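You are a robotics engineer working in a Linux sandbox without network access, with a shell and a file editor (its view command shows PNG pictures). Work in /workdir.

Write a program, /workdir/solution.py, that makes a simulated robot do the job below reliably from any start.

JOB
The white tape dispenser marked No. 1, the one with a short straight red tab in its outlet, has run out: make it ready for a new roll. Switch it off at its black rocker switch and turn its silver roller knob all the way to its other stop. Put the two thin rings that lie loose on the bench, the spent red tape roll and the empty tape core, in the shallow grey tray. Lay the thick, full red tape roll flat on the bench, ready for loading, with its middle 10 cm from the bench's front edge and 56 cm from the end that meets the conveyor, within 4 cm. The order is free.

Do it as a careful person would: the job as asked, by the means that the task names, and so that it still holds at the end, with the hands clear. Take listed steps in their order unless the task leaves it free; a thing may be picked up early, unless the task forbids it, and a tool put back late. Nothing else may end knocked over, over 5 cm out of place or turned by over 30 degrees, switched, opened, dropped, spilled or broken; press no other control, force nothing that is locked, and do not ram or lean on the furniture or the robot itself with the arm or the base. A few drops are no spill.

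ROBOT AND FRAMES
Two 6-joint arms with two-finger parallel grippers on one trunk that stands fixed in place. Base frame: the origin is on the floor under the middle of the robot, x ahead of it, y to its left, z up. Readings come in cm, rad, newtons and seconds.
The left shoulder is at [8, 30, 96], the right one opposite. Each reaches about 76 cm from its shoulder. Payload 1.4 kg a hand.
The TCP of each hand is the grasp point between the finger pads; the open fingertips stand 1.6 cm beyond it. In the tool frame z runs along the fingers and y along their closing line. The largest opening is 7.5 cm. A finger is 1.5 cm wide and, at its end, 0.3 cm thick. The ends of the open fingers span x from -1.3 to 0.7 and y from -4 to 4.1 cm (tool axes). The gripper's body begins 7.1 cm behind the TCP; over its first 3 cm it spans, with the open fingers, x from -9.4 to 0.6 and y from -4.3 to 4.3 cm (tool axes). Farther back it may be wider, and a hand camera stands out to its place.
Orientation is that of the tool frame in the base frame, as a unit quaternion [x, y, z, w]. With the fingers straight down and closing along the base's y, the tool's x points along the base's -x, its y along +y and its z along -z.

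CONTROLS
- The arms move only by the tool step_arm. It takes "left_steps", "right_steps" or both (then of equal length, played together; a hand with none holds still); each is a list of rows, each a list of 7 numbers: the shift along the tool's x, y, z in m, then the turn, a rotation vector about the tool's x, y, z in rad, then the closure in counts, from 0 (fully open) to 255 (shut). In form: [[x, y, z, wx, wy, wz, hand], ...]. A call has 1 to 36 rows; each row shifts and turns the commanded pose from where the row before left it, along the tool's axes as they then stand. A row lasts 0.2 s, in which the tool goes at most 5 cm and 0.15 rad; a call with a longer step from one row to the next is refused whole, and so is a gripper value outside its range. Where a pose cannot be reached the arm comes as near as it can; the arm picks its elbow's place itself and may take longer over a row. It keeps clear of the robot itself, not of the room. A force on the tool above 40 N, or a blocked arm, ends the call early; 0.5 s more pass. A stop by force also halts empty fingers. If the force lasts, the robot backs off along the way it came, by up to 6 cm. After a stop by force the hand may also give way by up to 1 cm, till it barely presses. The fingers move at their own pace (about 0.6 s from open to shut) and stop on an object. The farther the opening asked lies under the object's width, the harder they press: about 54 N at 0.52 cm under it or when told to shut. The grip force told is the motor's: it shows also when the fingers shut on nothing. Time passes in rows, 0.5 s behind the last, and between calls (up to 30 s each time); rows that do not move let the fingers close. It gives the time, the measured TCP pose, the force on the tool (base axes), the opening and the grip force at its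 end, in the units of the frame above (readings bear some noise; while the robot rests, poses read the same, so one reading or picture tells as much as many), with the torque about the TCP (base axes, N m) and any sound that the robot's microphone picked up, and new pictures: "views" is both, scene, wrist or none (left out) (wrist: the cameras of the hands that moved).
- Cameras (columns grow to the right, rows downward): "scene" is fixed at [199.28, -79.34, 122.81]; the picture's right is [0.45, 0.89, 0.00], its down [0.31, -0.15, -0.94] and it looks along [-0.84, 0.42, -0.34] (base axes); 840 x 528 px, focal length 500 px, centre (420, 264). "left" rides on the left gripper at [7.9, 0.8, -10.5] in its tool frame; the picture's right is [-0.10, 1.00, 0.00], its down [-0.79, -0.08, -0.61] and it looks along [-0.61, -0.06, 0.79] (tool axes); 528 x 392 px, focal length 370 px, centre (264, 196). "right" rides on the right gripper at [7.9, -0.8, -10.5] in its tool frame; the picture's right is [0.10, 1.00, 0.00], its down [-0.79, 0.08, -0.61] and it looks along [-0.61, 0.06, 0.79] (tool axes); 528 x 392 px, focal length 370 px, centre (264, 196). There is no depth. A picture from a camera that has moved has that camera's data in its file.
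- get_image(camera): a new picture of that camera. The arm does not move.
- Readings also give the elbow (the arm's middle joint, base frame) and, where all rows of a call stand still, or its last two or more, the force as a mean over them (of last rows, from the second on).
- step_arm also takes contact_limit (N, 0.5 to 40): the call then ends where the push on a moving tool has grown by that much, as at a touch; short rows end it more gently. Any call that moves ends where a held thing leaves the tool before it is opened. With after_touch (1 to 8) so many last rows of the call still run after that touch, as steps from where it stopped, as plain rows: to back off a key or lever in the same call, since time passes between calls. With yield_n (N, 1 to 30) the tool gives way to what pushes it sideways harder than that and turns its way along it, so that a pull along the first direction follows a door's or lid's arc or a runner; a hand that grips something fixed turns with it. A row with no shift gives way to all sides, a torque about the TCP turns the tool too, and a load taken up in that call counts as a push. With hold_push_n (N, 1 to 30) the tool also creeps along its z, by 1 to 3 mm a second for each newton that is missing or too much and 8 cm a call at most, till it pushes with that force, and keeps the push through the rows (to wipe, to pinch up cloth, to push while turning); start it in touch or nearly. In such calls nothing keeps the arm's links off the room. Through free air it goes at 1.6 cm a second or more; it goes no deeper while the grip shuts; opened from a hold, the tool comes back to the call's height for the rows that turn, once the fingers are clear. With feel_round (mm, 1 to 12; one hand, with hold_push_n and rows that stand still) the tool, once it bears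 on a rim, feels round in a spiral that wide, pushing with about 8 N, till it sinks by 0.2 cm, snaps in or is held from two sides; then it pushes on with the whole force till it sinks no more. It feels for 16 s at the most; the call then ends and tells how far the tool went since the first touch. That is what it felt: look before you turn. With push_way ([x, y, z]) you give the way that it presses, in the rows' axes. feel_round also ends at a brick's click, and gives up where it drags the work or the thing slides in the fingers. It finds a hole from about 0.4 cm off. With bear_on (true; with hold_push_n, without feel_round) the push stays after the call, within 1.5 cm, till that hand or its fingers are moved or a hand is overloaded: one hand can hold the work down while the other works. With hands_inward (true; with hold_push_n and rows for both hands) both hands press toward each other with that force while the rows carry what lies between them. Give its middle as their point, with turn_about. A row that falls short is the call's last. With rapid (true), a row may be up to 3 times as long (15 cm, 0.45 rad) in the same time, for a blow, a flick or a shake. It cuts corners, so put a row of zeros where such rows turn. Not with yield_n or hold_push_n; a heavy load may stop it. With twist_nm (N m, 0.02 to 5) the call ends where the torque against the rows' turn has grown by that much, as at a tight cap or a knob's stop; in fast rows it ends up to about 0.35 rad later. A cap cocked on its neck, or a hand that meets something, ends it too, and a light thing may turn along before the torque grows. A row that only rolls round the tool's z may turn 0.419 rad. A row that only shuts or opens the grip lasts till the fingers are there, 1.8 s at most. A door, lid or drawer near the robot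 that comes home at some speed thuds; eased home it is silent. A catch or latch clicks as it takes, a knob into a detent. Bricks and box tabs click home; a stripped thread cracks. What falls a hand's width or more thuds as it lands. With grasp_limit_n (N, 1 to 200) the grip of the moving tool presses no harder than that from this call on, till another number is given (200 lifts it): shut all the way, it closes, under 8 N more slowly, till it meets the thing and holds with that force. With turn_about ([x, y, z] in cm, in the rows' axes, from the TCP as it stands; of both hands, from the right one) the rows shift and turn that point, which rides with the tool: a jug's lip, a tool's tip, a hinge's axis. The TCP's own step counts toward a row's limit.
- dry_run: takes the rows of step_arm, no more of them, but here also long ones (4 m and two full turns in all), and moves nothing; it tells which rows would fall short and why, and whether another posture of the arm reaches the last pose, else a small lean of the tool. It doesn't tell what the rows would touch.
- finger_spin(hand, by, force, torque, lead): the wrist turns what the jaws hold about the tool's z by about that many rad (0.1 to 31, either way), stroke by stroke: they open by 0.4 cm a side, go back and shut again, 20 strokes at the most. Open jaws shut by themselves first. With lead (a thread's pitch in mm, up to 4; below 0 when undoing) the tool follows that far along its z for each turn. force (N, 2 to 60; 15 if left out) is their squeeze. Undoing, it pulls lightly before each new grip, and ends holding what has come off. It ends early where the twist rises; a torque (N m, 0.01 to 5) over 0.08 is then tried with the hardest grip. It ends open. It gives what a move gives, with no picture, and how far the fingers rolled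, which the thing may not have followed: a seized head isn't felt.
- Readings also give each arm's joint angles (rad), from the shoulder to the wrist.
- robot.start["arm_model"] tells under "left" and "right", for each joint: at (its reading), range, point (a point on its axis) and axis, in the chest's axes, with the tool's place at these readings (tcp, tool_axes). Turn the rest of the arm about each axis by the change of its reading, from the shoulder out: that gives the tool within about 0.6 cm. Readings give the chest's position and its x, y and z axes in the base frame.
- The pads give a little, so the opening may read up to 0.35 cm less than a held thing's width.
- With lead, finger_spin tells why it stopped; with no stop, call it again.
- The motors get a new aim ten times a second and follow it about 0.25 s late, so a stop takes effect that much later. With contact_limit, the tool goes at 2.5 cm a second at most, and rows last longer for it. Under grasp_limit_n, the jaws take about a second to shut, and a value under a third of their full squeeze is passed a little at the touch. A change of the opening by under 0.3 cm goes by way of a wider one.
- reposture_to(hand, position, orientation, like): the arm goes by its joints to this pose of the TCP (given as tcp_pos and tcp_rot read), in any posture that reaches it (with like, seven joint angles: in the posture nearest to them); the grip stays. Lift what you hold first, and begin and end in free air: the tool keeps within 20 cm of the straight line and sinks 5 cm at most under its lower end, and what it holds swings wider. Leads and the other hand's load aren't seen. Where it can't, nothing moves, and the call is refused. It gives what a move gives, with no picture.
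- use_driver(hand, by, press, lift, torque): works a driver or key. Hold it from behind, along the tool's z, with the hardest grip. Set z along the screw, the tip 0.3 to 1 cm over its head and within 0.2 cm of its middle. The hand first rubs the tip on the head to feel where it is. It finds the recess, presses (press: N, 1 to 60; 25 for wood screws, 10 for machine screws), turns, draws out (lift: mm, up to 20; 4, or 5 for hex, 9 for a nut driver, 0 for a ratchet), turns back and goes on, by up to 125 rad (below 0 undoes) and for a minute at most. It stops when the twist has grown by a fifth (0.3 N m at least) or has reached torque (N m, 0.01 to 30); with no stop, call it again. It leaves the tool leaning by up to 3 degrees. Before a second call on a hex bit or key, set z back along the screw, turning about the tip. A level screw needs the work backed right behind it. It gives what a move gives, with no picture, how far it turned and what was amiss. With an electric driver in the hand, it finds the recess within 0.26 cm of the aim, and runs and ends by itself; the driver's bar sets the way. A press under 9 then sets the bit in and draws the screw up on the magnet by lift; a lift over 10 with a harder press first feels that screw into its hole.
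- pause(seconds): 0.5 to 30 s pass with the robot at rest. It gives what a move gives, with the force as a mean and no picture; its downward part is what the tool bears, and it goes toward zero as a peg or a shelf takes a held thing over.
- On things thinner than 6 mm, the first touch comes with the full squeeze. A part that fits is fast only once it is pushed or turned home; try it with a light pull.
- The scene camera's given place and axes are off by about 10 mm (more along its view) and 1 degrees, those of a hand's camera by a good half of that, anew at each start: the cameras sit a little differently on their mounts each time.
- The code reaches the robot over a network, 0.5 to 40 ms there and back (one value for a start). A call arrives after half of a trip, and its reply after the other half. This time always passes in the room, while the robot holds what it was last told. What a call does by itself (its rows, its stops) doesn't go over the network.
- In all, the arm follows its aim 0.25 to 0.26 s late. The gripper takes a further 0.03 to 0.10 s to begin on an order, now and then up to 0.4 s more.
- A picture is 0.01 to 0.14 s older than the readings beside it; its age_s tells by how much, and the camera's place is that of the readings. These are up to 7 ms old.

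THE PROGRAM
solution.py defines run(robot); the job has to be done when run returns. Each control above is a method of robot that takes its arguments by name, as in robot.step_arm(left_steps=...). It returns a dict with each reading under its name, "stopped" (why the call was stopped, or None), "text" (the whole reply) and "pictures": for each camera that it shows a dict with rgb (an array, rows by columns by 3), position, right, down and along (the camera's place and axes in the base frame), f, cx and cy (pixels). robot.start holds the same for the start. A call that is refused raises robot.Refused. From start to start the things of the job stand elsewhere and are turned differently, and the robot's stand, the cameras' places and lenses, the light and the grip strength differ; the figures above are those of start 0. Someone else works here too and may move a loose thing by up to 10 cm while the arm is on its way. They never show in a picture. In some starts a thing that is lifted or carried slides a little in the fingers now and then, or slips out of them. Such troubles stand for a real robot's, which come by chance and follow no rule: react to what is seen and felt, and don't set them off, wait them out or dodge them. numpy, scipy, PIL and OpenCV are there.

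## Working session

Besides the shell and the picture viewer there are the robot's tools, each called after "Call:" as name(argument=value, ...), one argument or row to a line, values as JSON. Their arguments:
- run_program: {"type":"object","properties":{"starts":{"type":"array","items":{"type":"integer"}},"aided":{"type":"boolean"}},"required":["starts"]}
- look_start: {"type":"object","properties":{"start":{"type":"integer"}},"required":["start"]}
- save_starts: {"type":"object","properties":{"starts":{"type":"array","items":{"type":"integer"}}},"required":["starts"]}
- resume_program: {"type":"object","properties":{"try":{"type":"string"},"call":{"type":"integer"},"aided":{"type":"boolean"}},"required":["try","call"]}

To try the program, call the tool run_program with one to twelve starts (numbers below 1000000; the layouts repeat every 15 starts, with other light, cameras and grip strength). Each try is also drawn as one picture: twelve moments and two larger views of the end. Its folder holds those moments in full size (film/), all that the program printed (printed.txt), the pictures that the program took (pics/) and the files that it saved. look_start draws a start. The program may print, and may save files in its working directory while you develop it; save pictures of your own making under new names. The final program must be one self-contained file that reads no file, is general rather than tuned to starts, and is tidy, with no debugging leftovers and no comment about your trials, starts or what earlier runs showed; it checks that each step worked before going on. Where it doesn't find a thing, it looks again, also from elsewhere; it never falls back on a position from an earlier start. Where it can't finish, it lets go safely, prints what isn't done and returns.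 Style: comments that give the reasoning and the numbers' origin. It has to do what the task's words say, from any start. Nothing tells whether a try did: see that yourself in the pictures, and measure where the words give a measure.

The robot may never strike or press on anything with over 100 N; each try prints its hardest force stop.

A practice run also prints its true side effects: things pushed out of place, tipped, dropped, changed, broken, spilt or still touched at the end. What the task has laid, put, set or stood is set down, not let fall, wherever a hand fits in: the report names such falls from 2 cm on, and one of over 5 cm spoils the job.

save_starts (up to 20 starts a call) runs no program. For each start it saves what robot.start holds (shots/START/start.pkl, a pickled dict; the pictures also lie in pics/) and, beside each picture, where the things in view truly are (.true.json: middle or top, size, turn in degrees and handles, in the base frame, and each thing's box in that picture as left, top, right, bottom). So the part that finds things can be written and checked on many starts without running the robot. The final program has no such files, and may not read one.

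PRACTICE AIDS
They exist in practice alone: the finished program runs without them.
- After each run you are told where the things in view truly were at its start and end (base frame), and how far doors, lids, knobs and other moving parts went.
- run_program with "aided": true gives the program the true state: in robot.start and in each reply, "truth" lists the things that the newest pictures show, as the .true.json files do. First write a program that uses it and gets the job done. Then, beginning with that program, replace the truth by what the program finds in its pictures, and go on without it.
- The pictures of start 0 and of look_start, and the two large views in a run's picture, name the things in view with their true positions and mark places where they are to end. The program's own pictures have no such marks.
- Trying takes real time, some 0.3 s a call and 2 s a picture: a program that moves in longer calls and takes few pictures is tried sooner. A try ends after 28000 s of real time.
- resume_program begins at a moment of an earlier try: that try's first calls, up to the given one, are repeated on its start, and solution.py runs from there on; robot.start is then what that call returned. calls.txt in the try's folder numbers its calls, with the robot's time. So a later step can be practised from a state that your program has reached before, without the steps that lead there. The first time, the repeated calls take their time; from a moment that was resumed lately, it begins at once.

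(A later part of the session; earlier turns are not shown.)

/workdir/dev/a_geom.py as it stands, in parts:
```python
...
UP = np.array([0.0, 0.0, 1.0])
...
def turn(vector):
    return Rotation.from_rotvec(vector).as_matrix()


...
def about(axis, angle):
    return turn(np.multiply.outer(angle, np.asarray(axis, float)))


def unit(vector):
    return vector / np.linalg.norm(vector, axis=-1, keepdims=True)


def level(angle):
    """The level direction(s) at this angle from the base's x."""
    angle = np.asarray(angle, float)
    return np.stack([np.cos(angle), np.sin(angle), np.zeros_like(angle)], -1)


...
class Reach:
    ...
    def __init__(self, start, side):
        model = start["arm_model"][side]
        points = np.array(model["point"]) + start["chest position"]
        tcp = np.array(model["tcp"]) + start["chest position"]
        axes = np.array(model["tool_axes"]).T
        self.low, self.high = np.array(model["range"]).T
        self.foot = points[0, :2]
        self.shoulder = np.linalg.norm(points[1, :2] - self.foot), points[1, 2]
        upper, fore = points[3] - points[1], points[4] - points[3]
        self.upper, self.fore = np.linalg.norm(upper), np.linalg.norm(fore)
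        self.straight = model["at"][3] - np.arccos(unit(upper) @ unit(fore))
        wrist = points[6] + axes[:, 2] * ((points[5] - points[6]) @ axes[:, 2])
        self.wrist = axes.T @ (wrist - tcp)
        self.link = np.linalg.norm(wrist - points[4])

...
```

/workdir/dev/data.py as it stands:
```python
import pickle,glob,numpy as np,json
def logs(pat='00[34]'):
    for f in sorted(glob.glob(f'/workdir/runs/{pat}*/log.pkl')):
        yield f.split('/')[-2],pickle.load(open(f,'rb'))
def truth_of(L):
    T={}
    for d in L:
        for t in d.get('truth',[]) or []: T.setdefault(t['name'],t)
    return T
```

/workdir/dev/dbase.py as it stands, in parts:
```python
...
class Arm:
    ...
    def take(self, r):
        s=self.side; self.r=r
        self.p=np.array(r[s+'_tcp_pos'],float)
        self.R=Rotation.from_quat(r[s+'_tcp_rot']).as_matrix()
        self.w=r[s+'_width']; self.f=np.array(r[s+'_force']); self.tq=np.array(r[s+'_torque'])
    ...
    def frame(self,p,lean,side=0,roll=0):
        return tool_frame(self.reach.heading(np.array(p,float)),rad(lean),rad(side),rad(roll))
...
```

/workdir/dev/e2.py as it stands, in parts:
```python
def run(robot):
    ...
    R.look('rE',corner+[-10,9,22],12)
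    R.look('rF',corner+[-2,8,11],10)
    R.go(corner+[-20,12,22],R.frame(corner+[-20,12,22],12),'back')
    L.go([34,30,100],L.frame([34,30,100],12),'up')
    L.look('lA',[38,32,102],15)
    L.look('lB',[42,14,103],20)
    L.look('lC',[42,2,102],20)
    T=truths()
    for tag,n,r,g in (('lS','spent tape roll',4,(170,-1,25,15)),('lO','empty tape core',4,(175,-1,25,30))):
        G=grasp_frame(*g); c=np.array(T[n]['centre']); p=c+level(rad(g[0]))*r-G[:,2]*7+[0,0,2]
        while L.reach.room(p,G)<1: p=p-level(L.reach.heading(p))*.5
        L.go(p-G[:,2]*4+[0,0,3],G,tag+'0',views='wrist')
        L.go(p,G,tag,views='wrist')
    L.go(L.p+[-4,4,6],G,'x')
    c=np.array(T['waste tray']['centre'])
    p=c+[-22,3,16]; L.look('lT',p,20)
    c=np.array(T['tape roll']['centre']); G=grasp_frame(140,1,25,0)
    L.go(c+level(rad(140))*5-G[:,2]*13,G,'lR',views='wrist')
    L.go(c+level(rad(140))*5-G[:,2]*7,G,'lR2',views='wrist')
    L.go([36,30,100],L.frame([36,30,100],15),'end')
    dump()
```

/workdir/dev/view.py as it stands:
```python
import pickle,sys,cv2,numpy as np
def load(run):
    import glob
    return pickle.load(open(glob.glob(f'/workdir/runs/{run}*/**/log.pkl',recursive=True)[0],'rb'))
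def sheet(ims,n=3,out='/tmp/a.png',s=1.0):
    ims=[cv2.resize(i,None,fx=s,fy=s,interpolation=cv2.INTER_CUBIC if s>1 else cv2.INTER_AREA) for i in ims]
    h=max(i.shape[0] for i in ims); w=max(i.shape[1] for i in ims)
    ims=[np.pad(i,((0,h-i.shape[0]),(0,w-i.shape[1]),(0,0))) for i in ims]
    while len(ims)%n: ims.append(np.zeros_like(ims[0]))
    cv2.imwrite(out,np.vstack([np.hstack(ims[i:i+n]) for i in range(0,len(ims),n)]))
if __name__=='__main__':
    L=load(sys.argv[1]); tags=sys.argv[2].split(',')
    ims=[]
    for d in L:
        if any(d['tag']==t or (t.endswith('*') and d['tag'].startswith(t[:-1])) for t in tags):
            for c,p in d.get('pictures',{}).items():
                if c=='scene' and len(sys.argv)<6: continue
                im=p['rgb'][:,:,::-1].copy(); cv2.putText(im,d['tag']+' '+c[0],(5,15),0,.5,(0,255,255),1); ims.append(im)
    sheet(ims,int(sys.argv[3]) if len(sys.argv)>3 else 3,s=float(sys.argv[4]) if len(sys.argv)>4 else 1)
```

```bash
cd /workdir/dev; cat > b_see.py <<'E'


# ----------------------------------------------------------------------------------------------
# Seeing. The hand's place is read to a few mm, but its attitude only to some degrees. So each
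# thing is fitted by its known shape together with the tilt of the hand about the TCP, which
# gives its place relative to the fingers in a truly level frame.
# ----------------------------------------------------------------------------------------------

# The fingertip that the cameras see as the end of each finger's outline (tool x, z); it lies
# half a finger's thickness outside the pad.
TIP = np.array([0.45, 0.0, 1.5])
# Outlines of the two open fingers in the right camera (the left one sees them mirrored): the
# tip's mean pixel, then rows below the tip with the left and right border in pixels.
FINGER_ROWS = [0, 2, 6, 12, 20, 30, 60, 100, 150, 260]
FINGER_OUTLINES = [
    ((161, 153), [-2.5, -4.1, -7.5, -12.2, -18.6, -26.8, -59, -108, -175, -330],
     [2.5, 4.1, 5.1, 5.5, 5.8, 5.4, 2.1, -3.6, -11, -25]),
    ((364, 170), [-2.5, -4.1, -5.6, -7.5, -9.8, -10.6, -11.1, -10.6, -9.6, -8],
     [2.5, 4.1, 7.1, 11.6, 17.1, 24.2, 51, 93, 150, 280])]
# The hand cameras on their grippers, from the robot's description (right hand; left mirrored).
CAMERA_PLACE = np.array([7.9, -0.8, -10.5])
CAMERA_AXES = np.array([[0.1, 0.995, 0.0], [-0.788, 0.079, -0.61], [-0.607, 0.061, 0.792]]).T


def finger_polygon(index, tip):
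    _, left, right = FINGER_OUTLINES[index]
    outline = np.vstack([np.column_stack([left, FINGER_ROWS]),
                         np.column_stack([right, FINGER_ROWS])[::-1]])
    return outline + tip


def draw(shape, polygons):
    """An antialiased mask of polygons given in pixel-corner coordinates."""
    canvas = np.zeros((4 * shape[0], 4 * shape[1]), np.uint8)
    for polygon in polygons:
        cv2.fillPoly(canvas, [np.round(4 * np.asarray(polygon) - 0.5).astype(np.int32)], 255)
    return cv2.resize(canvas, shape[::-1], interpolation=cv2.INTER_AREA).astype(np.float32) / 255


def peak_offset(before, top, after):
    return np.clip(0.5 * (before - after) / np.minimum(before - 2 * top + after, -1e-9), -0.5, 0.5)


class Mount:
    """Where a hand's camera truly sits, found from its own open fingertips."""

    def __init__(self, side, pictures):
        self.mirrored = side == "left"
        backdrop = np.mean([self.not_finger(p["rgb"]) for p in pictures], 0)
        backdrop = np.minimum(backdrop / 0.6, 1).astype(np.float32)
        if self.mirrored:
            backdrop = backdrop[:, ::-1].copy()
        self.shape, self.f = backdrop.shape, pictures[0]["f"]
        self.centre = np.array([pictures[0]["cx"], pictures[0]["cy"]])
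        self.tips, matches = zip(*(self.find_tip(backdrop, i) for i in (0, 1)))
        self.match = min(matches)

        def misfit(shift):
            return np.concatenate([(self.tip_pixel(i, 7.5, shift) - self.tips[i]) for i in (0, 1)])
        self.offset = least_squares(misfit, np.zeros(3)).x
        self.shift = self.offset * [-1 if self.mirrored else 1, 1, 1]

    @staticmethod
    def not_finger(rgb):
        """The fingers are dark and colourless; what lies behind them changes between views."""
        image = cv2.GaussianBlur(rgb.astype(np.float32), (0, 0), 0.6)
        grey = image.mean(2)
        colour = np.ptp(image, axis=2) / (grey + 20)
        return np.clip(np.maximum((colour - 0.12) / 0.2, (grey - 115) / 60), 0, 1)

    @staticmethod
    def find_tip(backdrop, index):
        # The mount is off by up to 2 cm, which moves a tip by up to 55 pixels.
        u, v = FINGER_OUTLINES[index][0]
        template = 1 - draw((36, 48), [finger_polygon(index, (24, 12))])
        score = cv2.matchTemplate(backdrop[v - 67:v + 79, u - 79:u + 79], template,
                                  cv2.TM_CCOEFF_NORMED)
        row, col = np.add(np.unravel_index(score[1:-1, 1:-1].argmax(), (109, 109)), 1)
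        tip = np.array([u - 55 + col + peak_offset(*score[row, col - 1:col + 2]),
                        v - 55 + row + peak_offset(*score[row - 1:row + 2, col])])
        return tip, score[row, col]

    def tip_pixel(self, index, opening, offset):
        tip = TIP + [0, (2 * index - 1) * (opening / 2 + 0.15), 0]
        seen = (tip - CAMERA_PLACE) @ CAMERA_AXES - offset
        return self.centre + self.f * seen[:2] / seen[2]

    def clear(self, opening):
        """The pixels that the fingers leave free at this opening."""
        polygons = []
        for index in (0, 1):
            polygon = finger_polygon(index, self.tip_pixel(index, opening, self.offset))
            # The finger's root is nearer to the camera and so travels farther in the picture.
            depth = (polygon[:, 1] - polygon[0, 1]) / 150
            inward = (1 - 2 * index) * (7.5 - opening) * 6 * depth
            polygons += [polygon, polygon + np.outer(inward, [1, 0])]
        hidden = cv2.dilate(draw(self.shape, polygons), np.ones((11, 11))) > 0.1
        hidden[335:] = True  # the gripper's rail
        return ~hidden[:, ::-1] if self.mirrored else ~hidden


class View:
    """One picture of a hand's camera, with the maps that the finders work on."""

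    def __init__(self, picture, mount, tcp, opening):
        self.axes = np.array([picture["right"], picture["down"], picture["along"]], float).T
        self.eye = np.array(picture["position"]) + self.axes @ mount.shift
        self.f, self.centre = picture["f"], np.array([picture["cx"], picture["cy"]])
        self.tcp = np.array(tcp, float)
        self.clear = mount.clear(opening).astype(np.float32)
        self.rgb = picture["rgb"]
        red, green, blue = cv2.split(cv2.GaussianBlur(self.rgb.astype(np.float32), (0, 0), 0.7))
        grey = (red + green + blue) / 3
        # Ratios, since the exposure changes from view to view.
        self.light = np.log(green + 25)
        self.red = (red - green) / (grey + 25)
        self.yellow = (green - blue) / (grey + 25)

    def place(self, tilt):
        """The camera's place and axes if the hand is tilted by this much about the TCP."""
        T = turn([tilt[0], tilt[1], 0])
        return self.tcp + T @ (self.eye - self.tcp), T @ self.axes

    def project(self, points, tilt=(0, 0)):
        eye, axes = self.place(tilt)
        seen = (points - eye) @ axes
        return self.centre + self.f * seen[..., :2] / np.maximum(seen[..., 2:], 0.1)

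    @staticmethod
    def sample(image, pixels):
        flat = (pixels.reshape(len(pixels), -1, 2) - 0.5).astype(np.float32)
        values = cv2.remap(image, np.clip(flat, -9, 9999), None, cv2.INTER_LINEAR)
        return values.reshape(pixels.shape[:-1])

    def read(self, image, points, tilt=(0, 0)):
        """The map's values at these places, and whether each is in sight."""
        pixels = self.project(points, tilt)
        return self.sample(image, pixels), self.sample(self.clear, pixels) > 0.99


class Sighting:
    """A thing's place and turn, the tilt of the hand that saw it, and how well its edges fit."""

    def __init__(self, state, fit=0.0, seen=0.0):
        self.state = np.array(state, float)
        self.place, self.yaw, self.tilt = self.state[:3], self.state[3], self.state[4:]
        self.fit, self.seen = fit, seen

    def at(self, local):
        return self.place + np.asarray(local, float) @ about(UP, self.yaw).T

    def local(self, points):
        return (points - self.place) @ about(UP, self.yaw)


def line(start, end, side, channel, count):
    """Edge points: place, direction, the way to the side where the map is higher, and map."""
    start, end = np.array(start, float), np.array(end, float)
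    points = start + np.linspace(0, 1, count)[:, None] * (end - start)
    return np.hstack([points, np.tile([*unit(end - start), *side, channel], (count, 1))])


def arc(radius, height, angles, outward, channel):
    out = level(angles)
    return np.hstack([radius * out + height * UP, level(angles + np.pi / 2), outward * out,
                      np.full((len(out), 1), channel)])


def fit_edges(view, maps, model, guess, height, reaches=(10, 7, 5, 3, 3), tilt_spread=0.07):
    """Move a model till its edges lie on those of the picture.

    maps are (image, least step) pairs; model(eye) lists the edges seen from eye; height is the
    thing's expected (z, spread). The hand's attitude is off by about 4 degrees (tilt_spread).
    """
    now = guess
    for reach in reaches:
        edges = model(now.local(view.place(now.tilt)[0]))
        points = edges[:, :3]
        pixels, ahead, aside = (view.project(now.at(points + 0.01 * way), now.tilt)
                                for way in (0, edges[:, 3:6], edges[:, 6:9]))
        normal = unit(ahead - pixels + 1e-9)[:, ::-1] * [1, -1]
        normal *= np.sign(np.sum(normal * (aside - pixels), 1))[:, None]
        steps = np.arange(-reach - 2, reach + 3)
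        probes = pixels[:, None] + normal[:, None] * steps[:, None]
        profile = np.zeros(probes.shape[:2])
        for channel, (image, least) in enumerate(maps):
            profile += (edges[:, 9:] == channel) * view.sample(image, probes) / least
        free = view.sample(view.clear, probes) > 0.99
        slope = (profile[:, 2:] - profile[:, :-2]) * free[:, 2:] * free[:, :-2]
        crest = (slope[:, 1:-1] >= slope[:, :-2]) & (slope[:, 1:-1] >= slope[:, 2:])
        strength = np.sqrt(np.maximum(slope[:, 1:-1], 0)) * crest
        best = np.argmax(strength * np.exp(-0.7 * (steps[2:-2] / reach) ** 2), 1)
        rows = np.arange(len(best))
        offset = steps[best + 2] + peak_offset(*(slope[rows, best + k] for k in (0, 1, 2)))
        in_sight = free[:, reach:reach + 5].all(1)
        found = in_sight & (strength[rows, best] > 1)
        if found.sum() < 12:
            return Sighting(now.state)
        targets, normal = (pixels + normal * offset[:, None])[found], normal[found]

        def gaps(state):
            trial = Sighting(state)
            return np.sum((view.project(trial.at(points[found]), trial.tilt) - targets) * normal, 1)

        def misfit(state):
            # Errors along one edge go together, so its points count for less than their number.
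            gap = gaps(state) / (0.2 * reach)
            return np.concatenate([0.6 * np.sign(gap) * np.sqrt(np.log1p(gap ** 2)),
                                   state[4:] / tilt_spread, [(state[2] - height[0]) / height[1]],
                                   (state - now.state)[[0, 1, 3]] / [8, 8, 0.5]])
        state = least_squares(misfit, now.state, x_scale=[1, 1, 1, 0.05, 0.05, 0.05],
                              max_nfev=15).x
        now = Sighting(state, np.sum(np.abs(gaps(state)) < 1.6) / in_sight.sum(), in_sight.mean())
    return now


CELL = 0.5  # cm a pixel of the plan views
TILTS = [(0.065 * a, 0.065 * b) for a in (-1, 0, 1) for b in (-1, 0, 1)]


def plan_grid(x_range, y_range):
    return np.stack(np.meshgrid(np.arange(*x_range, CELL), np.arange(*y_range, CELL), [0.0],
                                indexing="ij"), -1)[:, :, 0]


def sweep(view, image, heights, grid, templates, apart, most):
    """The best places for a template in the picture laid out as a plan.

    templates are (yaw, zones); a zone is (mask, weight) and scores the mean of the map on its
    part in sight. With two heights the map has to be high at both, as on an upright body.
    """
    top = np.full(grid.shape[:2], -9.0)
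    how = np.zeros(grid.shape[:2] + (3,))
    for tilt in TILTS:
        layers, free = zip(*(view.read(image, grid + z * UP, tilt) for z in heights))
        free = np.all(free, 0).astype(np.float32)
        plan = np.min(layers, 0) * free
        for yaw, zones in templates:
            score = 0
            for mask, weight in zones:
                kernel = (mask / mask.sum()).astype(np.float32)
                share, total = (cv2.filter2D(m, -1, kernel, borderType=cv2.BORDER_CONSTANT)
                                for m in (free, plan))
                # What is out of sight counts as a little evidence for nothing in particular.
                score = score + weight * (total + 0.4 * 0.25 * (1 - share)) / (0.25 + 0.75 * share)
            better = score > top
            top[better], how[better] = score[better], (yaw, *tilt)
    guesses = []
    for _ in range(most):
        at = np.unravel_index(top.argmax(), top.shape)
        if top[at] < 0.3:
            break
        guesses.append(Sighting([*grid[at][:2], heights[0], *how[at]], top[at]))
        top[np.linalg.norm(grid - grid[at], axis=-1) < apart] = -9
    return guesses


def template_axes(radius, yaw=0.0):
    x, y, _ = np.moveaxis(plan_grid((-radius, radius + CELL), (-radius, radius + CELL))
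                          @ about(UP, yaw), -1, 0)
    return x, y


def ramp(image, low, high):
    return np.clip((image - low) / (high - low), 0, 1)


# Rings (cm). All are wound on the usual 3 inch core and are as high as the tape is wide.
BORE, RING_HEIGHT = 3.8, 2.0
THIN, THICK = 4.22, 6.25  # outer radius of the two thin rings and of the full roll


def ring_edges(outer):
    def model(eye):
        angles = np.linspace(0, 2 * np.pi, 60, endpoint=False)
        facing = level(angles) @ eye
        outside, inside = angles[facing > outer + 1.5], angles[facing < BORE - 1.5]
        # The foot of the inner wall shows only where the ray to it passes through the hole.
        foot = BORE * level(inside)
        through = np.linalg.norm((foot + (eye - foot) * RING_HEIGHT / eye[2])[:, :2], axis=1)
        return np.vstack([arc(outer, RING_HEIGHT, angles[facing < outer], -1, 0),
                          arc(BORE, RING_HEIGHT, angles[facing > BORE], 1, 0),
                          arc(outer, 0, outside, -1, 0),
                          arc(BORE, 0, inside[through < BORE - 0.5], 1, 0),
                          arc(outer, RING_HEIGHT, outside, -1, 1),
                          arc(BORE, RING_HEIGHT, inside, 1, 1)])
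    return model


def fit_ring(view, outer, guess, height, **options):
    """A ring is redder than bench and tray, and its top is lighter than its walls."""
    maps = [(np.minimum(view.red, 0.2), 0.03), (view.light, 0.08)]
    return fit_edges(view, maps, ring_edges(outer), guess, height, **options)


def find_rings(view, outer, grid, height):
    radius = np.hypot(*template_axes(9))
    zones = [((radius > BORE - 0.1) & (radius < outer + 0.1), 1.0), (radius < 2.0, -0.6),
             (np.abs(radius - outer - 2.2) < 0.3, -0.6)]
    reddish = cv2.dilate(ramp(view.red, 0.04, 0.14), np.ones((5, 5)))
    rings = []
    for guess in sweep(view, reddish, [height[0] + RING_HEIGHT / 2], grid, [(0, zones)], 3, 5):
        guess.state[2] = height[0]
        ring = fit_ring(view, outer, guess, height, reaches=(14, 10, 7, 5, 3, 3))
        if ring.fit > 0.6 and ring.seen > 0.4:
            rings.append(ring)
    return distinct(rings, 5)


def distinct(sightings, apart):
    kept = []
    for one in sorted(sightings, key=lambda s: -s.fit * (1 + s.seen)):
        if all(np.linalg.norm((one.place - other.place)[:2]) > apart for other in kept):
            kept.append(one)
    return kept


# The dispenser (cm), measured on pictures of it: the origin is on its top under the rocker's
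# middle, x runs to its back and y to its left.
PANEL = (-1.3, 11.5, 1.7)        # the dark key panel: front, back, half width
HOUSING = (-2.4, 19.2, -2.7, 11.0)  # front, back, right, left
SLOT = (2.6, 3.3, 8.4)           # the reel's slot: front, right, left
HOUSING_HEIGHT = 15.4


def dispenser_edges(_eye):
    front, back, half = PANEL
    return np.vstack([
        line((front, -half + 0.3, 0), (front, half - 0.3, 0), (-1, 0, 0), 0, 16),
        line((back, -half + 0.3, 0), (back, half - 0.3, 0), (1, 0, 0), 0, 10),
        line((front + 0.3, -half, 0), (back - 0.3, -half, 0), (0, -1, 0), 0, 30),
        line((front + 0.3, half, 0), (back - 0.3, half, 0), (0, 1, 0), 0, 30),
        line((SLOT[0] + 1, SLOT[1], 0), (17, SLOT[1], 0), (0, -1, 0), 0, 16),
        line((SLOT[0] + 1, SLOT[2], 0), (17, SLOT[2], 0), (0, 1, 0), 0, 16),
        line((0, HOUSING[3], 0), (17, HOUSING[3], 0), (0, -1, 0), 0, 10)])


def fit_dispenser(view, guess, height, **options):
    return fit_edges(view, [(view.light, 0.12)], dispenser_edges, guess, height, **options)


def find_dispensers(view, grid, height):
    """A dispenser's top is white, with the dark panel and the dark slot in it."""
    templates = []
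    for yaw in np.radians(np.arange(-42, 43, 6)):
        x, y = template_axes(22, yaw)
        panel = (x > PANEL[0]) & (x < PANEL[1]) & (np.abs(y) < PANEL[2])
        slot = (x > SLOT[0]) & (x < HOUSING[1]) & (y > SLOT[1]) & (y < SLOT[2])
        top = (x > HOUSING[0]) & (x < HOUSING[1]) & (y > HOUSING[2]) & (y < HOUSING[3])
        templates.append((yaw, [(top & ~panel & ~slot, 1.0), (panel, -0.6), (slot, -0.4)]))
    white = np.percentile(view.light, 97)
    bright = ramp(view.light, white - 0.55, white - 0.2) * ramp(view.red, -0.2, -0.08)
    found = [fit_dispenser(view, guess, height)
             for guess in sweep(view, bright, [height[0]], grid, templates, 4, 4)]
    return distinct([d for d in found if d.fit > 0.65 and d.seen > 0.45], 8)


# The tray (cm): half length and half width at the rim and at the foot, and its height.
TRAY_RIM, TRAY_FOOT, TRAY_HEIGHT = np.array([13.5, 10.0]), np.array([12.7, 9.2]), 5.0


def tray_edges(eye):
    edges = []
    for axis, sign in ((0, -1), (0, 1), (1, -1), (1, 1)):
        out, along = sign * np.eye(3)[axis], np.eye(3)[1 - axis]

        def edge(half, z, channel):
            middle, run = out * half[axis] + z * UP, along * (half[1 - axis] - 2.5)
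            return line(middle - run, middle + run, -out, channel, 22)
        wall = out * TRAY_HEIGHT - UP * (TRAY_RIM - TRAY_FOOT)[axis]
        if (eye - out * TRAY_FOOT[axis]) @ unit(wall) > 1.5:
            edges += [edge(TRAY_FOOT, 0, 0), edge(TRAY_RIM, TRAY_HEIGHT, 1)]
        else:
            edges.append(edge(TRAY_RIM, TRAY_HEIGHT, 0))
    return np.vstack(edges)


def fit_tray(view, guess, height, **options):
    """The tray is less green than the bench, and its rim is lighter than its outer wall."""
    maps = [(np.minimum(view.red, 0), 0.04), (view.light, 0.08)]
    return fit_edges(view, maps, tray_edges, guess, height, **options)


def find_tray(view, grid, height):
    templates = []
    for yaw in np.radians(np.arange(-90, 90, 10)):
        x, y = template_axes(20, yaw)
        beyond = np.maximum(np.abs(x) - TRAY_RIM[0], np.abs(y) - TRAY_RIM[1])
        templates.append((yaw, [(beyond < -3, 0.4), ((beyond < -0.5) & (beyond > -3), 0.6),
                                ((beyond > 0.5) & (beyond < 2.5), -1.0)]))
    grey = ramp(view.red, -0.2, -0.12) * ramp(-view.red, -0.12, -0.04)
    found = [fit_tray(view, guess, height, reaches=(20, 14, 10, 7, 5, 3, 3)) for guess in
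             sweep(view, grey, [height[0], height[0] + TRAY_HEIGHT], grid, templates, 4, 4)]
    return distinct([t for t in found if t.fit > 0.55 and t.seen > 0.4], 99)
E
cat > h.py <<'E'
exec(open('/workdir/dev/a_geom.py').read()+open('/workdir/dev/b_see.py').read())
from data import *
from view import sheet
import time
def views(L,side,nm=3):
    ds=[d for d in L if side in d.get('pictures',{})]
    m=Mount(side,[d['pictures'][side] for d in ds[:nm]])
    return m,[(d,View(d['pictures'][side],m,d[side+'_tcp_pos'],d[side+'_width'])) for d in ds]
def overlay(v,items,tag):
    im=v.rgb[:,:,::-1].copy()
    im[v.clear==0]//=2
    for s,model in items:
        e=model(s.local(v.place(s.tilt)[0]))
        for u in v.project(s.at(e[:,:3]),s.tilt):
            if np.abs(u).max()<2000: cv2.circle(im,tuple(np.round(u-.5).astype(int).tolist()),1,(255,255,0),-1)
    cv2.putText(im,tag,(5,15),0,.5,(0,255,255),1)
    return im
np.set_printoptions(precision=2,suppress=True,linewidth=150)
E
cat > t3.py <<'E'
from h import *
ims=[]; res=[]
for n,L in logs():
    b=np.array(truth_of(L)['bench dispenser corner']['top']); sw=np.array([b[0]-51.8,b[1]-19.1,93.4])
    m,V=views(L,'right'); print(n,m.tips,m.match,m.shift)
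    for d,v in V:
        if d['tag'] in('start','rF','rE') or d['tag'].startswith('hand'): continue
        t=time.time(); D=find_dispensers(v,plan_grid((30,85),(-65,10)),(93.4,.7))
        D=sorted(D,key=lambda s:-s.place[1])
        print('  ',d['tag'],' | '.join(f'{s.place-sw} y{np.degrees(s.yaw):.1f} t{np.degrees(s.tilt)} f{s.fit:.2f} s{s.seen:.2f}' for s in D))
        if n in('003_start8','004_start14'): ims.append(overlay(v,[(s,dispenser_edges) for s in D],d['tag']))
print(time.time()-t)
sheet(ims[:12],4,s=.8)
E
python3 t3.py
```

```text
003_start8 (array([165.4 , 154.29]), array([370.78, 171.27])) 0.9347579 [-0.17 -0.14  0.1 ]
   rA [ 1.54 -1.15 -0.03] y4.6 t[ 0.56 -0.04] f0.99 s0.80 | [  1.82 -15.74   0.38] y4.7 t[-1.32 -0.41] f0.98 s1.00
   rB [  2.18 -15.31   0.12] y4.5 t[-1.24 -0.1 ] f0.98 s1.00
   rC [ 0.27 -0.02  0.06] y4.9 t[-1.39 -0.33] f0.93 s1.00 | [  0.28 -13.7   -0.59] y5.7 t[1.05 1.46] f0.97 s0.50
   rS [ 0.37  0.01 -0.01] y4.6 t[-1.39  0.23] f0.99 s0.91
   rK [ 0.02 -0.05  0.14] y4.5 t[-1.43  0.13] f0.95 s0.84
   rK1 [0.04 0.1  0.27] y4.7 t[-1.49  0.49] f0.93 s0.92 | [  0.88 -13.53   0.25] y3.7 t[-0.69  0.15] f0.86 s0.59
   rK2 [-0.29 -0.04  0.16] y4.6 t[-1.18 -0.68] f0.95 s0.71
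   rb [  2.   -15.61   0.27] y4.6 t[-1.14 -0.38] f0.98 s1.00
004_start1 (array([150.56, 145.95]), array([355.95, 164.85])) 0.88807786 [0.39 0.14 0.08]
   rA [  1.75 -14.65   0.17] y5.7 t[-1.64 -1.81] f0.90 s0.88
   rB [ 0.63 -0.25 -0.13] y5.8 t[-2.28 -1.8 ] f0.98 s0.96 | [  1.64 -14.6    0.1 ] y6.5 t[-3.46 -1.23] f0.92 s0.88
   rC [0.39 0.08 0.01] y5.6 t[-2.16 -1.94] f0.98 s0.98 | [  1.8  -13.77  -0.02] y5.3 t[-1.31 -2.59] f0.92 s0.62
   rS [ 0.3  -0.09 -0.13] y5.4 t[-2.18 -1.78] f1.00 s0.88 | [  1.85 -13.92  -0.34] y4.9 t[-0.45 -3.07] f0.85 s0.52
   rK [ 0.09 -0.02 -0.12] y5.6 t[-2.1  -1.72] f0.98 s0.91
   rK1 [ 0.08 -0.01 -0.01] y5.5 t[-2.41 -1.67] f0.91 s0.97 | [  1.03 -13.6    0.01] y4.5 t[-1.97 -1.73] f0.84 s0.59
   rK2 [-0.32 -0.03 -0.05] y5.2 t[-1.97 -2.13] f0.94 s0.63
   rb [ 1.13 -0.94 -0.37] y5.2 t[-3.11 -1.62] f0.95 s0.76 | [  1.68 -14.98   0.28] y5.4 t[-2.88 -1.87] f0.92 s0.97
004_start10 (array([141.73, 149.24]), array([356.89, 170.12])) 0.89899224 [ 0.51 -0.08  0.71]
   rA [ 0.73 -0.91 -0.02] y6.4 t[-1.87 -4.96] f0.99 s0.96 | [  0.79 -14.31  -0.12] y6.3 t[ 0.97 -4.73] f0.86 s0.55
   rB [ 0.55 -0.64 -0.32] y6.7 t[-1.4  -4.68] f0.98 s1.00 | [  1.69 -14.32   0.28] y6.6 t[-0.93 -5.  ] f0.96 s0.93
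   rC [ 0.45 -0.25 -0.59] y6.4 t[-0.8  -4.34] f1.00 s0.98 | [  1.45 -14.09  -0.25] y6.7 t[-0.44 -4.45] f0.97 s0.70
   rS [ 0.38 -0.06 -0.54] y6.4 t[-0.58 -4.06] f1.00 s0.94 | [  0.5  -14.07   0.08] y8.0 t[-2.11 -2.81] f0.81 s0.62
   rK [ 0.29 -0.18 -0.47] y6.6 t[-0.37 -3.89] f0.92 s0.90
   rK1 [ 0.16  0.14 -0.07] y6.0 t[ 0.08 -4.85] f0.89 s0.98 | [  0.4  -13.56  -0.12] y4.3 t[ 0.32 -4.96] f0.82 s0.57
   rK2 [ 0.08 -0.06 -0.43] y6.4 t[-0.33 -4.1 ] f1.00 s0.77
   rb [ 0.83 -0.89 -0.3 ] y6.4 t[-2.66 -4.83] f1.00 s0.89 | [  1.35 -14.29   0.15] y6.3 t[-0.07 -5.2 ] f0.95 s0.73
004_start13 (array([163.08, 153.59]), array([369.5, 167.7])) 0.9534934 [-0.1  -0.06  0.15]
   rA [  2.27 -13.12   0.91] y10.9 t[1.59 0.76] f0.88 s1.00
   rB [1.35 0.64 0.02] y11.3 t[ 1.01 -0.27] f0.94 s0.94 | [  2.59 -13.17   0.7 ] y11.0 t[2.25 1.41] f0.95 s0.96
   rC [0.5  0.65 0.24] y10.8 t[1.96 2.52] f0.92 s1.00 | [  1.31 -12.85  -0.45] y11.2 t[5.92 3.76] f0.93 s0.45
   rS [0.47 0.31 0.42] y10.7 t[2.77 0.26] f0.96 s0.91
   rK [0.55 0.59 0.31] y10.5 t[2.25 3.01] f0.94 s0.91
   rK1 [0.34 0.46 0.52] y10.6 t[2.1  1.16] f0.91 s0.87
   rK2 [0.64 0.58 0.33] y10.7 t[1.25 3.64] f1.00 s0.66
   rb [  2.41 -13.24   0.67] y10.9 t[1.6  0.72] f0.95 s1.00
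004_start14 (array([160.8 , 144.13]), array([359.17, 160.37])) 0.8537518 [ 0.14  0.32 -0.41]
   rA [ 1.25 -1.04 -0.44] y5.2 t[-2.12 -0.6 ] f0.97 s0.81 | [  1.04 -14.12   0.01] y4.9 t[ 2.94 -0.97] f0.87 s0.59
   rB [ 1.61 -0.75  0.18] y5.7 t[-2.84 -3.25] f0.97 s0.98 | [  1.91 -14.55   0.54] y5.4 t[-2.02 -1.4 ] f0.89 s0.98
   rC [ 0.55 -0.07 -0.23] y5.2 t[-1.75 -0.6 ] f0.93 s0.98 | [  1.66 -13.77   0.12] y4.8 t[-0.11 -1.89] f0.86 s0.58
   rS [ 0.59 -0.14 -0.02] y5.1 t[-2.16 -2.98] f0.94 s0.89 | [  1.5  -13.96   0.06] y4.7 t[-0.62 -1.45] f0.88 s0.52
   rK [ 0.23  0.01 -0.08] y5.0 t[-1.44 -0.43] f0.91 s0.82
   rK1 [0.21 0.03 0.16] y5.1 t[-1.83 -0.51] f0.92 s0.93 | [ -0.23 -13.44   0.42] y4.3 t[-1.25 -0.2 ] f0.86 s0.56
   rK2 [-0.15  0.13 -0.14] y4.9 t[-1.52 -0.97] f1.00 s0.65
   rb [ 1.61 -1.07 -0.67] y5.0 t[-2.46 -0.63] f0.98 s0.75 | [ 10.11 -14.26  -0.61] y1.1 t[ 4.92 -6.04] f0.69 s0.88 | [  1.8  -14.88   0.54] y5.1 t[-0.78 -1.43] f0.89 s0.77
004_start3 (array([184.16, 153.17]), array([372.16, 166.41])) 0.9129975 [-0.59  0.1  -1.18]
   rA [ 0.44  0.49 -0.34] y9.6 t[ 0.3  -2.93] f0.96 s0.91 | [  2.25 -13.25   0.03] y10.1 t[ 0.44 -2.74] f0.97 s0.49
   rB [ 0.65  0.42 -0.43] y9.9 t[ 1.1  -3.01] f0.98 s1.00 | [  2.76 -13.42   0.06] y9.7 t[ 0.89 -3.31] f0.91 s0.98
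   rC [ 0.54  0.07 -0.54] y9.5 t[ 1.46 -2.8 ] f1.00 s0.98 | [  2.63 -13.78  -0.16] y9.1 t[ 1.22 -3.35] f0.94 s0.82
   rS [ 0.36 -0.02 -0.54] y9.5 t[ 1.4  -2.91] f1.00 s0.95 | [  2.55 -13.85  -0.66] y9.8 t[ 2.13 -2.91] f0.95 s0.79
   rK [ 0.62 -0.01 -0.56] y9.7 t[ 1.59 -2.25] f0.97 s0.91
   rK1 [ 0.32  0.05 -0.28] y9.5 t[ 2.23 -4.06] f0.98 s1.00 | [  2.34 -13.33  -0.01] y9.2 t[ 1.63 -3.69] f0.82 s0.70
   rK2 [ 0.44  0.04 -0.48] y9.6 t[ 0.65 -1.57] f0.96 s0.78
   rb [ 0.42  0.67 -0.42] y9.5 t[ 0.93 -2.82] f0.97 s0.82 | [  2.48 -13.16  -0.29] y9.9 t[ 1.1  -2.81] f0.89 s0.55
004_start7 (array([162.02, 141.52]), array([362.68, 156.  ])) 0.9139423 [ 0.05  0.44 -0.25]
   rA [  1.95 -13.37   0.2 ] y4.9 t[1.1  0.23] f0.74 s0.45
   rB [0.57 0.   0.34] y6.4 t[-5.14  1.12] f0.96 s1.00 | [  1.84 -13.62   0.54] y6.4 t[-3.89  0.89] f0.93 s0.92
   rC [ 0.47 -0.08  0.2 ] y5.7 t[-4.28  1.44] f0.99 s0.95 | [  1.67 -13.91   0.36] y5.5 t[-3.46  0.93] f0.96 s0.70
   rS [ 0.47 -0.13  0.11] y5.6 t[-3.71  2.03] f0.99 s0.88 | [  2.   -14.03  -0.16] y5.3 t[-1.96  1.21] f0.90 s0.62
   rK [0.22 0.21 0.23] y6.2 t[-4.42  1.46] f0.91 s0.85
   rK1 [0.17 0.27 0.17] y6.1 t[-3.99  1.16] f0.89 s0.98 | [  1.52 -13.41   0.14] y4.1 t[-3.7   0.49] f0.83 s0.67
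   rK2 [-0.53  0.43  0.03] y5.6 t[-0.37  1.74] f0.88 s0.77
   rb [  1.8  -13.59   0.06] y5.0 t[1.25 0.53] f0.79 s0.49
1.0769357681274414
```

```bash
cd /workdir/dev; cat > t4.py <<'E'
from h import *
ims=[]
def rect(v,s,z=0,k=24):
    g=np.mgrid[-4:21:1/k,-4:13:1/k]
    P=s.at(np.stack([g[0],g[1],0*g[0]+z],-1))
    m=(v.project(P,s.tilt)-.5).astype('f4')
    im=cv2.remap(v.rgb[:,:,::-1].copy(),m,None,cv2.INTER_CUBIC).transpose(1,0,2).copy()
    e=dispenser_edges(0)
    for p in e[:,:2]: cv2.circle(im,(int((p[0]+4)*k),int((p[1]+4)*k)),1,(0,255,0),-1)
    cv2.circle(im,(int((.41+4)*k),int((5.8+4)*k)),int(1.25*k),(0,0,255),1)
    return im
for n,L in logs('004_start1[34]'):
    m,V=views(L,'right')
    for d,v in V:
        if d['tag'] in('rB','rC','rS'):
            s=sorted(find_dispensers(v,plan_grid((30,85),(-65,10)),(93.4,.7)),key=lambda s:-s.place[1])[0]
            ims.append(rect(v,s))
sheet(ims,3)
E
python3 t4.py
```

```text
(no output)
```

View /tmp/a.png

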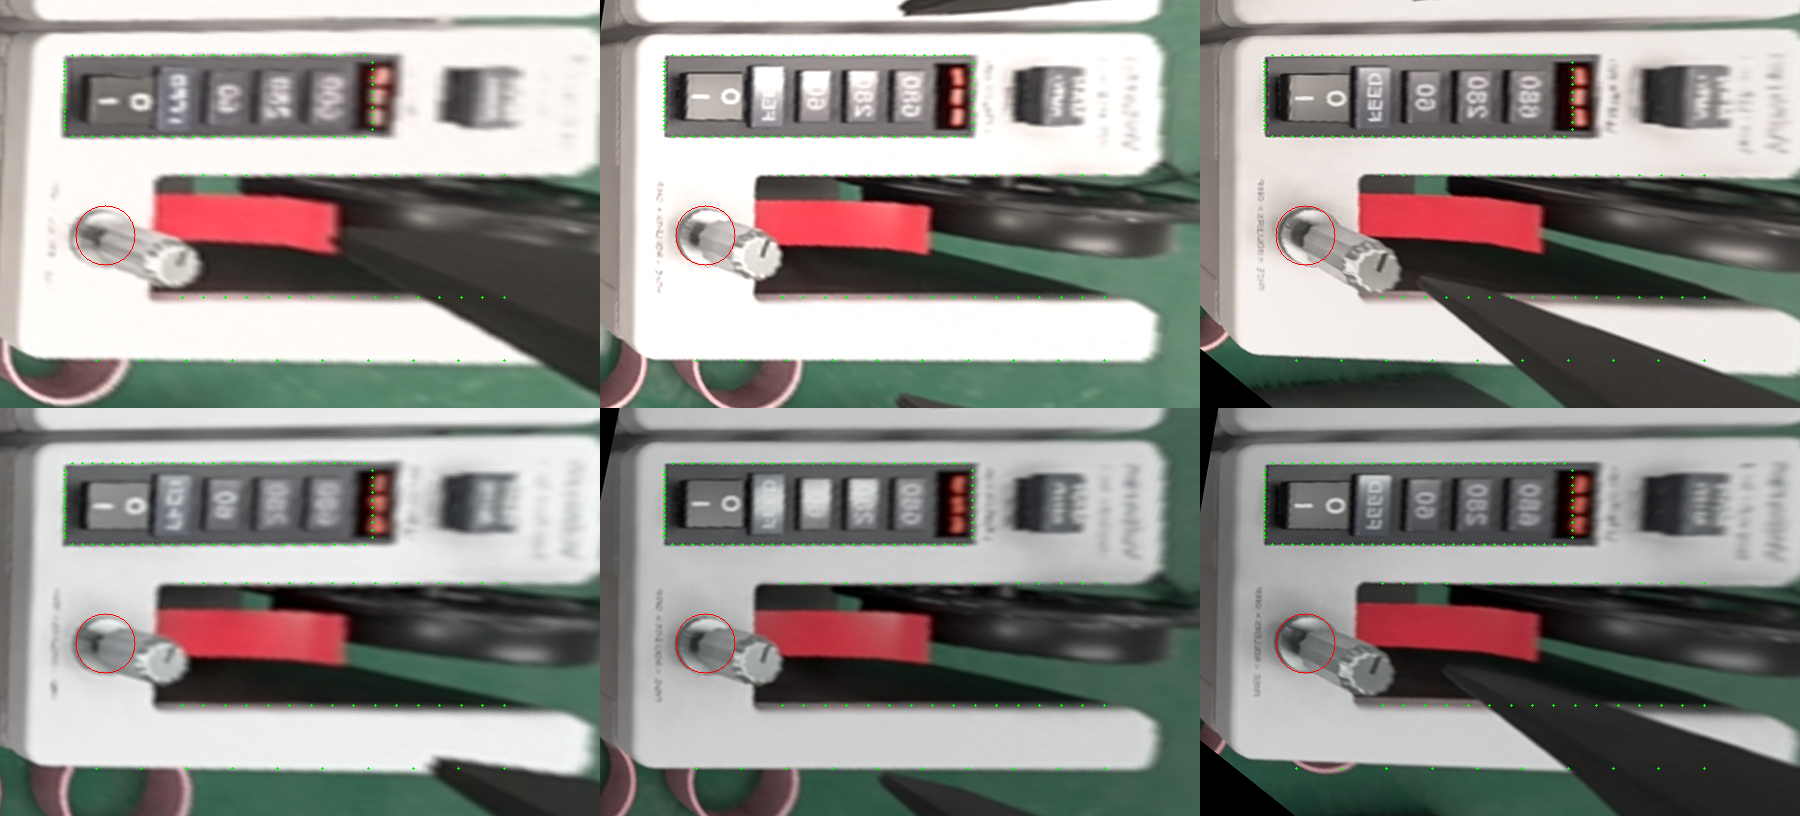

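```bash
cd /workdir/dev; python3 - <<'E'
s=open('b_see.py').read()
s=s.replace('''def fit_dispenser(view, guess, height, **options):
    return fit_edges(view, [(view.light, 0.12)], dispenser_edges, guess, height, **options)
''','''def fit_dispenser(view, guess, height, **options):
    # Only steps up to white count, so that the keys and the lit display make no edges.
    white = np.percentile(view.light, 97)
    maps = [(ramp(view.light, white - 0.75, white), 0.1)]
    return fit_edges(view, maps, dispenser_edges, guess, height, **options)
''')
s=s.replace('''        line((0, HOUSING[3], 0), (17, HOUSING[3], 0), (0, -1, 0), 0, 10)])''','''        line((SLOT[0], SLOT[1] + 0.5, 0), (SLOT[0], SLOT[2] - 0.5, 0), (-1, 0, 0), 0, 12),
        line((HOUSING[1], -1.5, 0), (HOUSING[1], 2, 0), (-1, 0, 0), 0, 8),
        line((0, HOUSING[3], 0), (17, HOUSING[3], 0), (0, -1, 0), 0, 10)])''')
s=s.replace("SLOT = (2.6, 3.3, 8.4) ","SLOT = (2.5, 3.3, 8.45)").replace("HOUSING = (-2.4, 19.2,","HOUSING = (-2.4, 19.25,")
open('b_see.py','w').write(s)
E
cat > t3.py <<'E'
from h import *
for n,L in logs():
    b=np.array(truth_of(L)['bench dispenser corner']['top']); sw=np.array([b[0]-51.8,b[1]-19.1,93.4])
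    m,V=views(L,'right'); out=[]
    for d,v in V:
        if d['tag'] not in('rB','rC','rS','rK','rK1','rK2'): continue
        D=find_dispensers(v,plan_grid((30,85),(-65,10)),(93.4,.7))
        s=sorted(D,key=lambda s:-s.place[1])[0]
        out.append(np.r_[s.place-sw,np.degrees(s.state[3:]),s.fit])
    print(n); print(np.array(out).T)
E
python3 t3.py
cat > t5.py <<'E'
from h import *
ims=[]
for n,L in logs():
    T=truth_of(L)
    m,V=views(L,'left'); print(n,m.match,m.shift)
    for d,v in V:
        if d['tag'].startswith('hand'): continue
        G=plan_grid((35,90),(-30,60)); H=(78,.7)
        t=time.time(); A=find_rings(v,THIN,G,H); B=find_rings(v,THICK,G,H); C=find_tray(v,G,H); t=time.time()-t
        o=[]
        for ss,names in((A,['spent tape roll','empty tape core']),(B,['tape roll']),(C,['waste tray'])):
            for s in ss:
                e=min([s.place-[*T[k]['centre'][:2],78] for k in names],key=np.linalg.norm)
                o.append('%s%s t%s f%.2f'%('rRT'[[A,B,C].index(ss)],np.round(e,1),np.round(np.degrees(s.tilt),1),s.fit)+(' BAD' if np.linalg.norm(e)>3.5 else ''))
        if n in('004_start1','004_start14','004_start10') : print('  ',d['tag'],' | '.join(o))
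        else: print('  ',d['tag'],len(A),len(B),len(C),'BAD' if 'BAD' in ''.join(o) else '',end='')
        if n in('004_start14',): ims.append(overlay(v,[(s,ring_edges(THIN)) for s in A]+[(s,ring_edges(THICK)) for s in B]+[(s,tray_edges) for s in C],d['tag']))
print(t)
sheet(ims[:12],4,s=.8)
E
python3 t5.py
```

```text
003_start8
[[  2.     0.19   0.26  -0.03  -0.02  -0.23]
 [-15.14   0.03   0.05  -0.03   0.21   0.  ]
 [  0.17   0.08   0.09   0.14   0.22   0.2 ]
 [  4.36   4.79   4.61   4.5    4.6    4.77]
 [ -0.53  -1.11  -0.77  -1.14  -0.68  -0.45]
 [ -0.12  -0.15   0.16   0.25   0.65  -0.81]
 [  0.97   0.96   0.93   0.98   0.96   0.85]]
004_start1
[[ 0.58  0.32  0.28  0.02  0.02 -0.16]
 [-0.28  0.08 -0.07  0.01  0.11  0.02]
 [-0.17 -0.03 -0.15 -0.1  -0.08 -0.05]
 [ 5.8   5.68  5.32  5.54  5.39  5.28]
 [-2.37 -2.14 -2.02 -1.9  -1.61 -1.45]
 [-1.66 -1.59 -1.57 -1.72 -1.43 -2.21]
 [ 0.97  0.97  0.97  0.97  0.96  0.88]]
004_start10
[[ 0.35  0.33  0.37  0.17  0.2   0.12]
 [-0.33 -0.17 -0.05 -0.11  0.09 -0.01]
 [-0.45 -0.56 -0.56 -0.46 -0.35 -0.43]
 [ 6.67  6.45  6.39  6.55  6.43  6.47]
 [-0.38 -0.41 -0.5   0.18  0.92  0.17]
 [-4.38 -4.13 -3.92 -3.87 -3.93 -4.15]
 [ 0.97  0.97  0.96  0.94  0.95  0.92]]
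004_start13
[[ 0.44  0.47  0.39  0.49  0.26  0.57]
 [ 1.23  0.64  0.35  0.6   0.57  0.62]
 [-0.38  0.19  0.24  0.31  0.42  0.34]
 [10.53 10.73 10.43 10.55 10.52 10.49]
 [ 3.14  1.91  2.64  2.45  3.21  1.94]
 [ 2.58  2.79  2.73  3.02  1.55  3.98]
 [ 0.94  0.96  0.98  0.98  0.96  0.93]]
004_start14
[[ 0.78  0.46  0.46  0.13  0.13 -0.17]
 [-0.44 -0.05  0.01  0.04  0.16  0.19]
 [-0.39 -0.26 -0.21 -0.07  0.02 -0.09]
 [ 5.3   5.22  4.78  5.01  5.03  4.87]
 [-1.79 -1.6  -1.12 -1.12 -0.61 -0.61]
 [-0.28 -0.25 -0.29 -0.32 -0.06 -0.98]
 [ 0.97  0.97  0.99  0.98  0.97  0.92]]
004_start3
[[ 0.49  0.46  0.35  0.53  0.3   0.55]
 [ 0.56  0.08 -0.01  0.02  0.09  0.1 ]
 [-0.45 -0.5  -0.56 -0.52 -0.37 -0.45]
 [ 9.86  9.55  9.46  9.68  9.41  9.68]
 [ 1.59  1.56  1.53  1.86  2.72  1.27]
 [-2.75 -2.7  -2.69 -2.34 -3.66 -1.77]
 [ 0.96  0.97  0.96  0.96  0.96  0.92]]
004_start7
[[ 0.38  0.39  0.43  0.11  0.13 -0.11]
 [ 0.27 -0.05 -0.11  0.27  0.3   0.17]
 [ 0.28  0.16  0.11  0.25  0.14  0.3 ]
 [ 6.35  5.79  5.58  6.13  5.99  5.59]
 [-4.13 -4.09 -3.5  -3.88 -3.8  -3.83]
 [ 1.36  1.82  2.23  1.53  1.48  1.24]
 [ 0.97  0.96  0.97  0.97  0.97  0.96]]
003_start8 0.9625948 [-0.47 -0.28 -0.23]
   start 0 0 0    lA 2 1 1    lB 2 0 1    lC 2 0 0    lS 1 0 0    lO 2 1 0 BAD   lT 1 0 1    lR 0 1 0    lR2 0 1 0 004_start1 0.9718563 [-0.2   0.22  0.54]
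   start R[ 0.5 -0.6  0.6] t[ 1.2 -4.4] f0.84
   lA R[ 0.2 -0.8  1.1] t[-0.1 -5.4] f0.90 | T[-1.3 -1.4 -0.5] t[-1.5 -2.5] f0.93
   lB r[-0.5 -0.7 -0.1] t[-2.4 -3.4] f0.95 | r[-0.8  0.8  0.2] t[-1.7 -3.6] f0.93 | T[ 0.4 -0.7 -0.3] t[-2.3 -3.2] f0.96
   lC r[ 0.1 -0.5  0.2] t[-2.8 -2.6] f0.96 | r[ 0.6 -0.2  0.9] t[-4.  -4.2] f0.91
   lS0 r[-0.2  2.3  0.6] t[ 1.2 -0.7] f0.94
   lS r[ 0.3  0.2 -0. ] t[-2.2 -2.2] f0.87
   lO0 r[0.8 1.2 0.4] t[-3.1 -2.2] f0.91 | r[ 0.9 -0.2 -0.4] t[-3.2 -2.5] f0.87
   lO r[ 0.8  1.  -0.1] t[-2.9 -1.6] f0.90 | r[ 0.8 -0.1 -0.6] t[-2.8 -2.1] f0.97
   lT r[-0.6  0.4 -0. ] t[-1.9 -3.8] f0.93 | r[-0.3 -0.4 -0.1] t[-1.7 -4. ] f0.94 | T[ 0.4 -0.4 -0.5] t[-1.6 -3.2] f0.96
   lR R[-0.9 -0.9 -0.1] t[-1.3 -3.3] f0.85
   lR2 R[-0.5 -0.5 -0.5] t[-1.1 -3.1] f0.84
004_start10 0.9530167 [-0.44 -0.45  0.79]
   start R[ 1.  -1.   0.8] t[-1.6 -3.2] f0.95
   lA r[-6.5 39.8  0.1] t[-1.2 -0.5] f0.60 BAD | R[ 0.3 -1.1  0.9] t[-1.3 -1.1] f0.93 | T[-1.1 -1.3 -0.4] t[-1.8  1.8] f0.97
   lB r[-1.2 -0.   0.9] t[-0.  -0.1] f0.96 | r[-0.5 -1.5  0.3] t[-0.5  0.2] f0.89 | R[ 0.8 -1.   1.4] t[ 0.3 -0.5] f0.97 | T[ 0.2 -1.1 -0.3] t[0.4 0.8] f0.93
   lC r[-0.4 -1.1  1.3] t[-0.8 -0.4] f0.96 | r[-0.3 -1.5  0.3] t[0.1 0.5] f0.97 | T[ 0.8 -1.8 -0.5] t[0.1 1.2] f1.00
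   lS0 r[ 0.  -0.4  1. ] t[0.4 0.7] f0.94 | R[ -3.9 -44.1   0.7] t[0.5 0.8] f0.61 BAD
   lS r[-0.4 -0.6  0.9] t[0.5 1. ] f0.90
   lO0 r[ 0.1 -0.8  0.7] t[0.1 1.2] f0.96 | r[-0.1 -0.   1.1] t[-0.6  1.4] f0.86
   lO r[ 0.1 -0.7  0.7] t[0.2 1.3] f0.94 | r[0.  0.  1.1] t[-0.5  1.3] f0.92
   lT r[-0.7  0.   1.1] t[-0.8 -0.2] f0.96 | r[-0.1 -1.2  0.4] t[-0.9  0.3] f0.87 | T[ 0.4 -0.7 -0.2] t[0.1 1.1] f0.92
   lR r[-7.3 40.6  0.5] t[-0.9 -0.8] f0.62 BAD | R[-0.4 -0.2  0.8] t[-0.4 -0.8] f0.85
   lR2 
004_start13 0.9414719 [ 0.1  -0.29 -0.36]
   start 0 0 0    lA 1 1 1    lB 2 0 1    lC 2 0 0    lS0 1 0 0    lS 1 0 0    lO0 2 0 0    lO 2 0 0    lT 1 1 1    lR 1 1 0 BAD   lR2 1 1 0 BAD004_start14 0.9365139 [ 0.02 -0.46 -0.69]
   start r[-11.   45.9   0.2] t[-0.9 -1.2] f0.62 BAD | R[-0.1  0.1  0.7] t[-0.2 -2.3] f0.96 | T[-3.2 -2.9  0.1] t[-1.8  1.2] f1.00 BAD
   lA r[-10.6  46.1   0.2] t[-0.2 -1.4] f0.63 BAD | R[ 0.2 -0.1  0.9] t[-0.8 -2.5] f0.95 | T[ 0.6  1.5 -0.3] t[ 0.9 -0.3] f1.00
   lB r[0.7 0.6 0.4] t[ 0.  -0.7] f0.96 | r[0.7 0.3 1.1] t[-0.9 -1.3] f0.93 | T[0.1 0.4 0.1] t[ 0.  -0.4] f1.00
   lC r[0.2 0.3 0.7] t[ 0.1 -0.7] f0.98 | r[0.6 0.  0.6] t[ 0.1 -1.1] f0.88 | R[ -0.7 -47.3   0.2] t[ 0.2 -0.7] f0.64 BAD
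   lS0 r[0.2 0.4 0.8] t[ 0.3 -1.4] f0.94 | R[ -1.1 -47.2   0.4] t[ 0.4 -1. ] f0.61 BAD
   lS r[-0.1  0.3  0.7] t[ 0.4 -0.6] f0.84
   lO0 r[0.3 0.4 0.9] t[-0.  -0.1] f0.93 | r[0.5 0.2 0.3] t[ 0.6 -1.2] f0.98
   lO r[0.2 0.3 0.2] t[ 1.2 -0.6] f0.96 | r[0.5 0.5 0.7] t[ 0.6 -0.9] f0.91
   lT r[0.5 1.3 0.7] t[-0.1 -0.6] f0.94 | T[ 0.4  1.  -0.2] t[ 0.6 -0.3] f1.00
   lR r[-10.7  46.2   0.2] t[-0.5 -0.6] f0.61 BAD | R[-0.4  0.1  0.5] t[-0.9 -0.1] f0.74
   lR2 r[-10.6  46.2   0.1] t[-0.4 -0.6] f0.60 BAD | R[-0.2  0.2  0.2] t[-1.   0.1] f0.71
004_start3 0.9752983 [ 0.3  -0.31 -0.51]
   start 0 1 0    lA 0 1 1    lB 2 0 1    lC 2 0 0    lS0 1 0 0    lS 1 0 0    lO0 2 0 0    lO 2 0 0    lT 2 0 1    lR 0 1 0    lR2 0 1 0 004_start7 0.9696831 [ 0.57 -0.09 -0.83]
   start 0 1 0    lA 1 1 1 BAD   lB 2 0 1    lC 2 0 0    lS0 1 0 0    lS 1 0 0    lO0 2 0 0    lO 2 0 0    lT 2 0 1    lR 1 1 0 BAD   lR2 0 1 0 1.569664716720581
```

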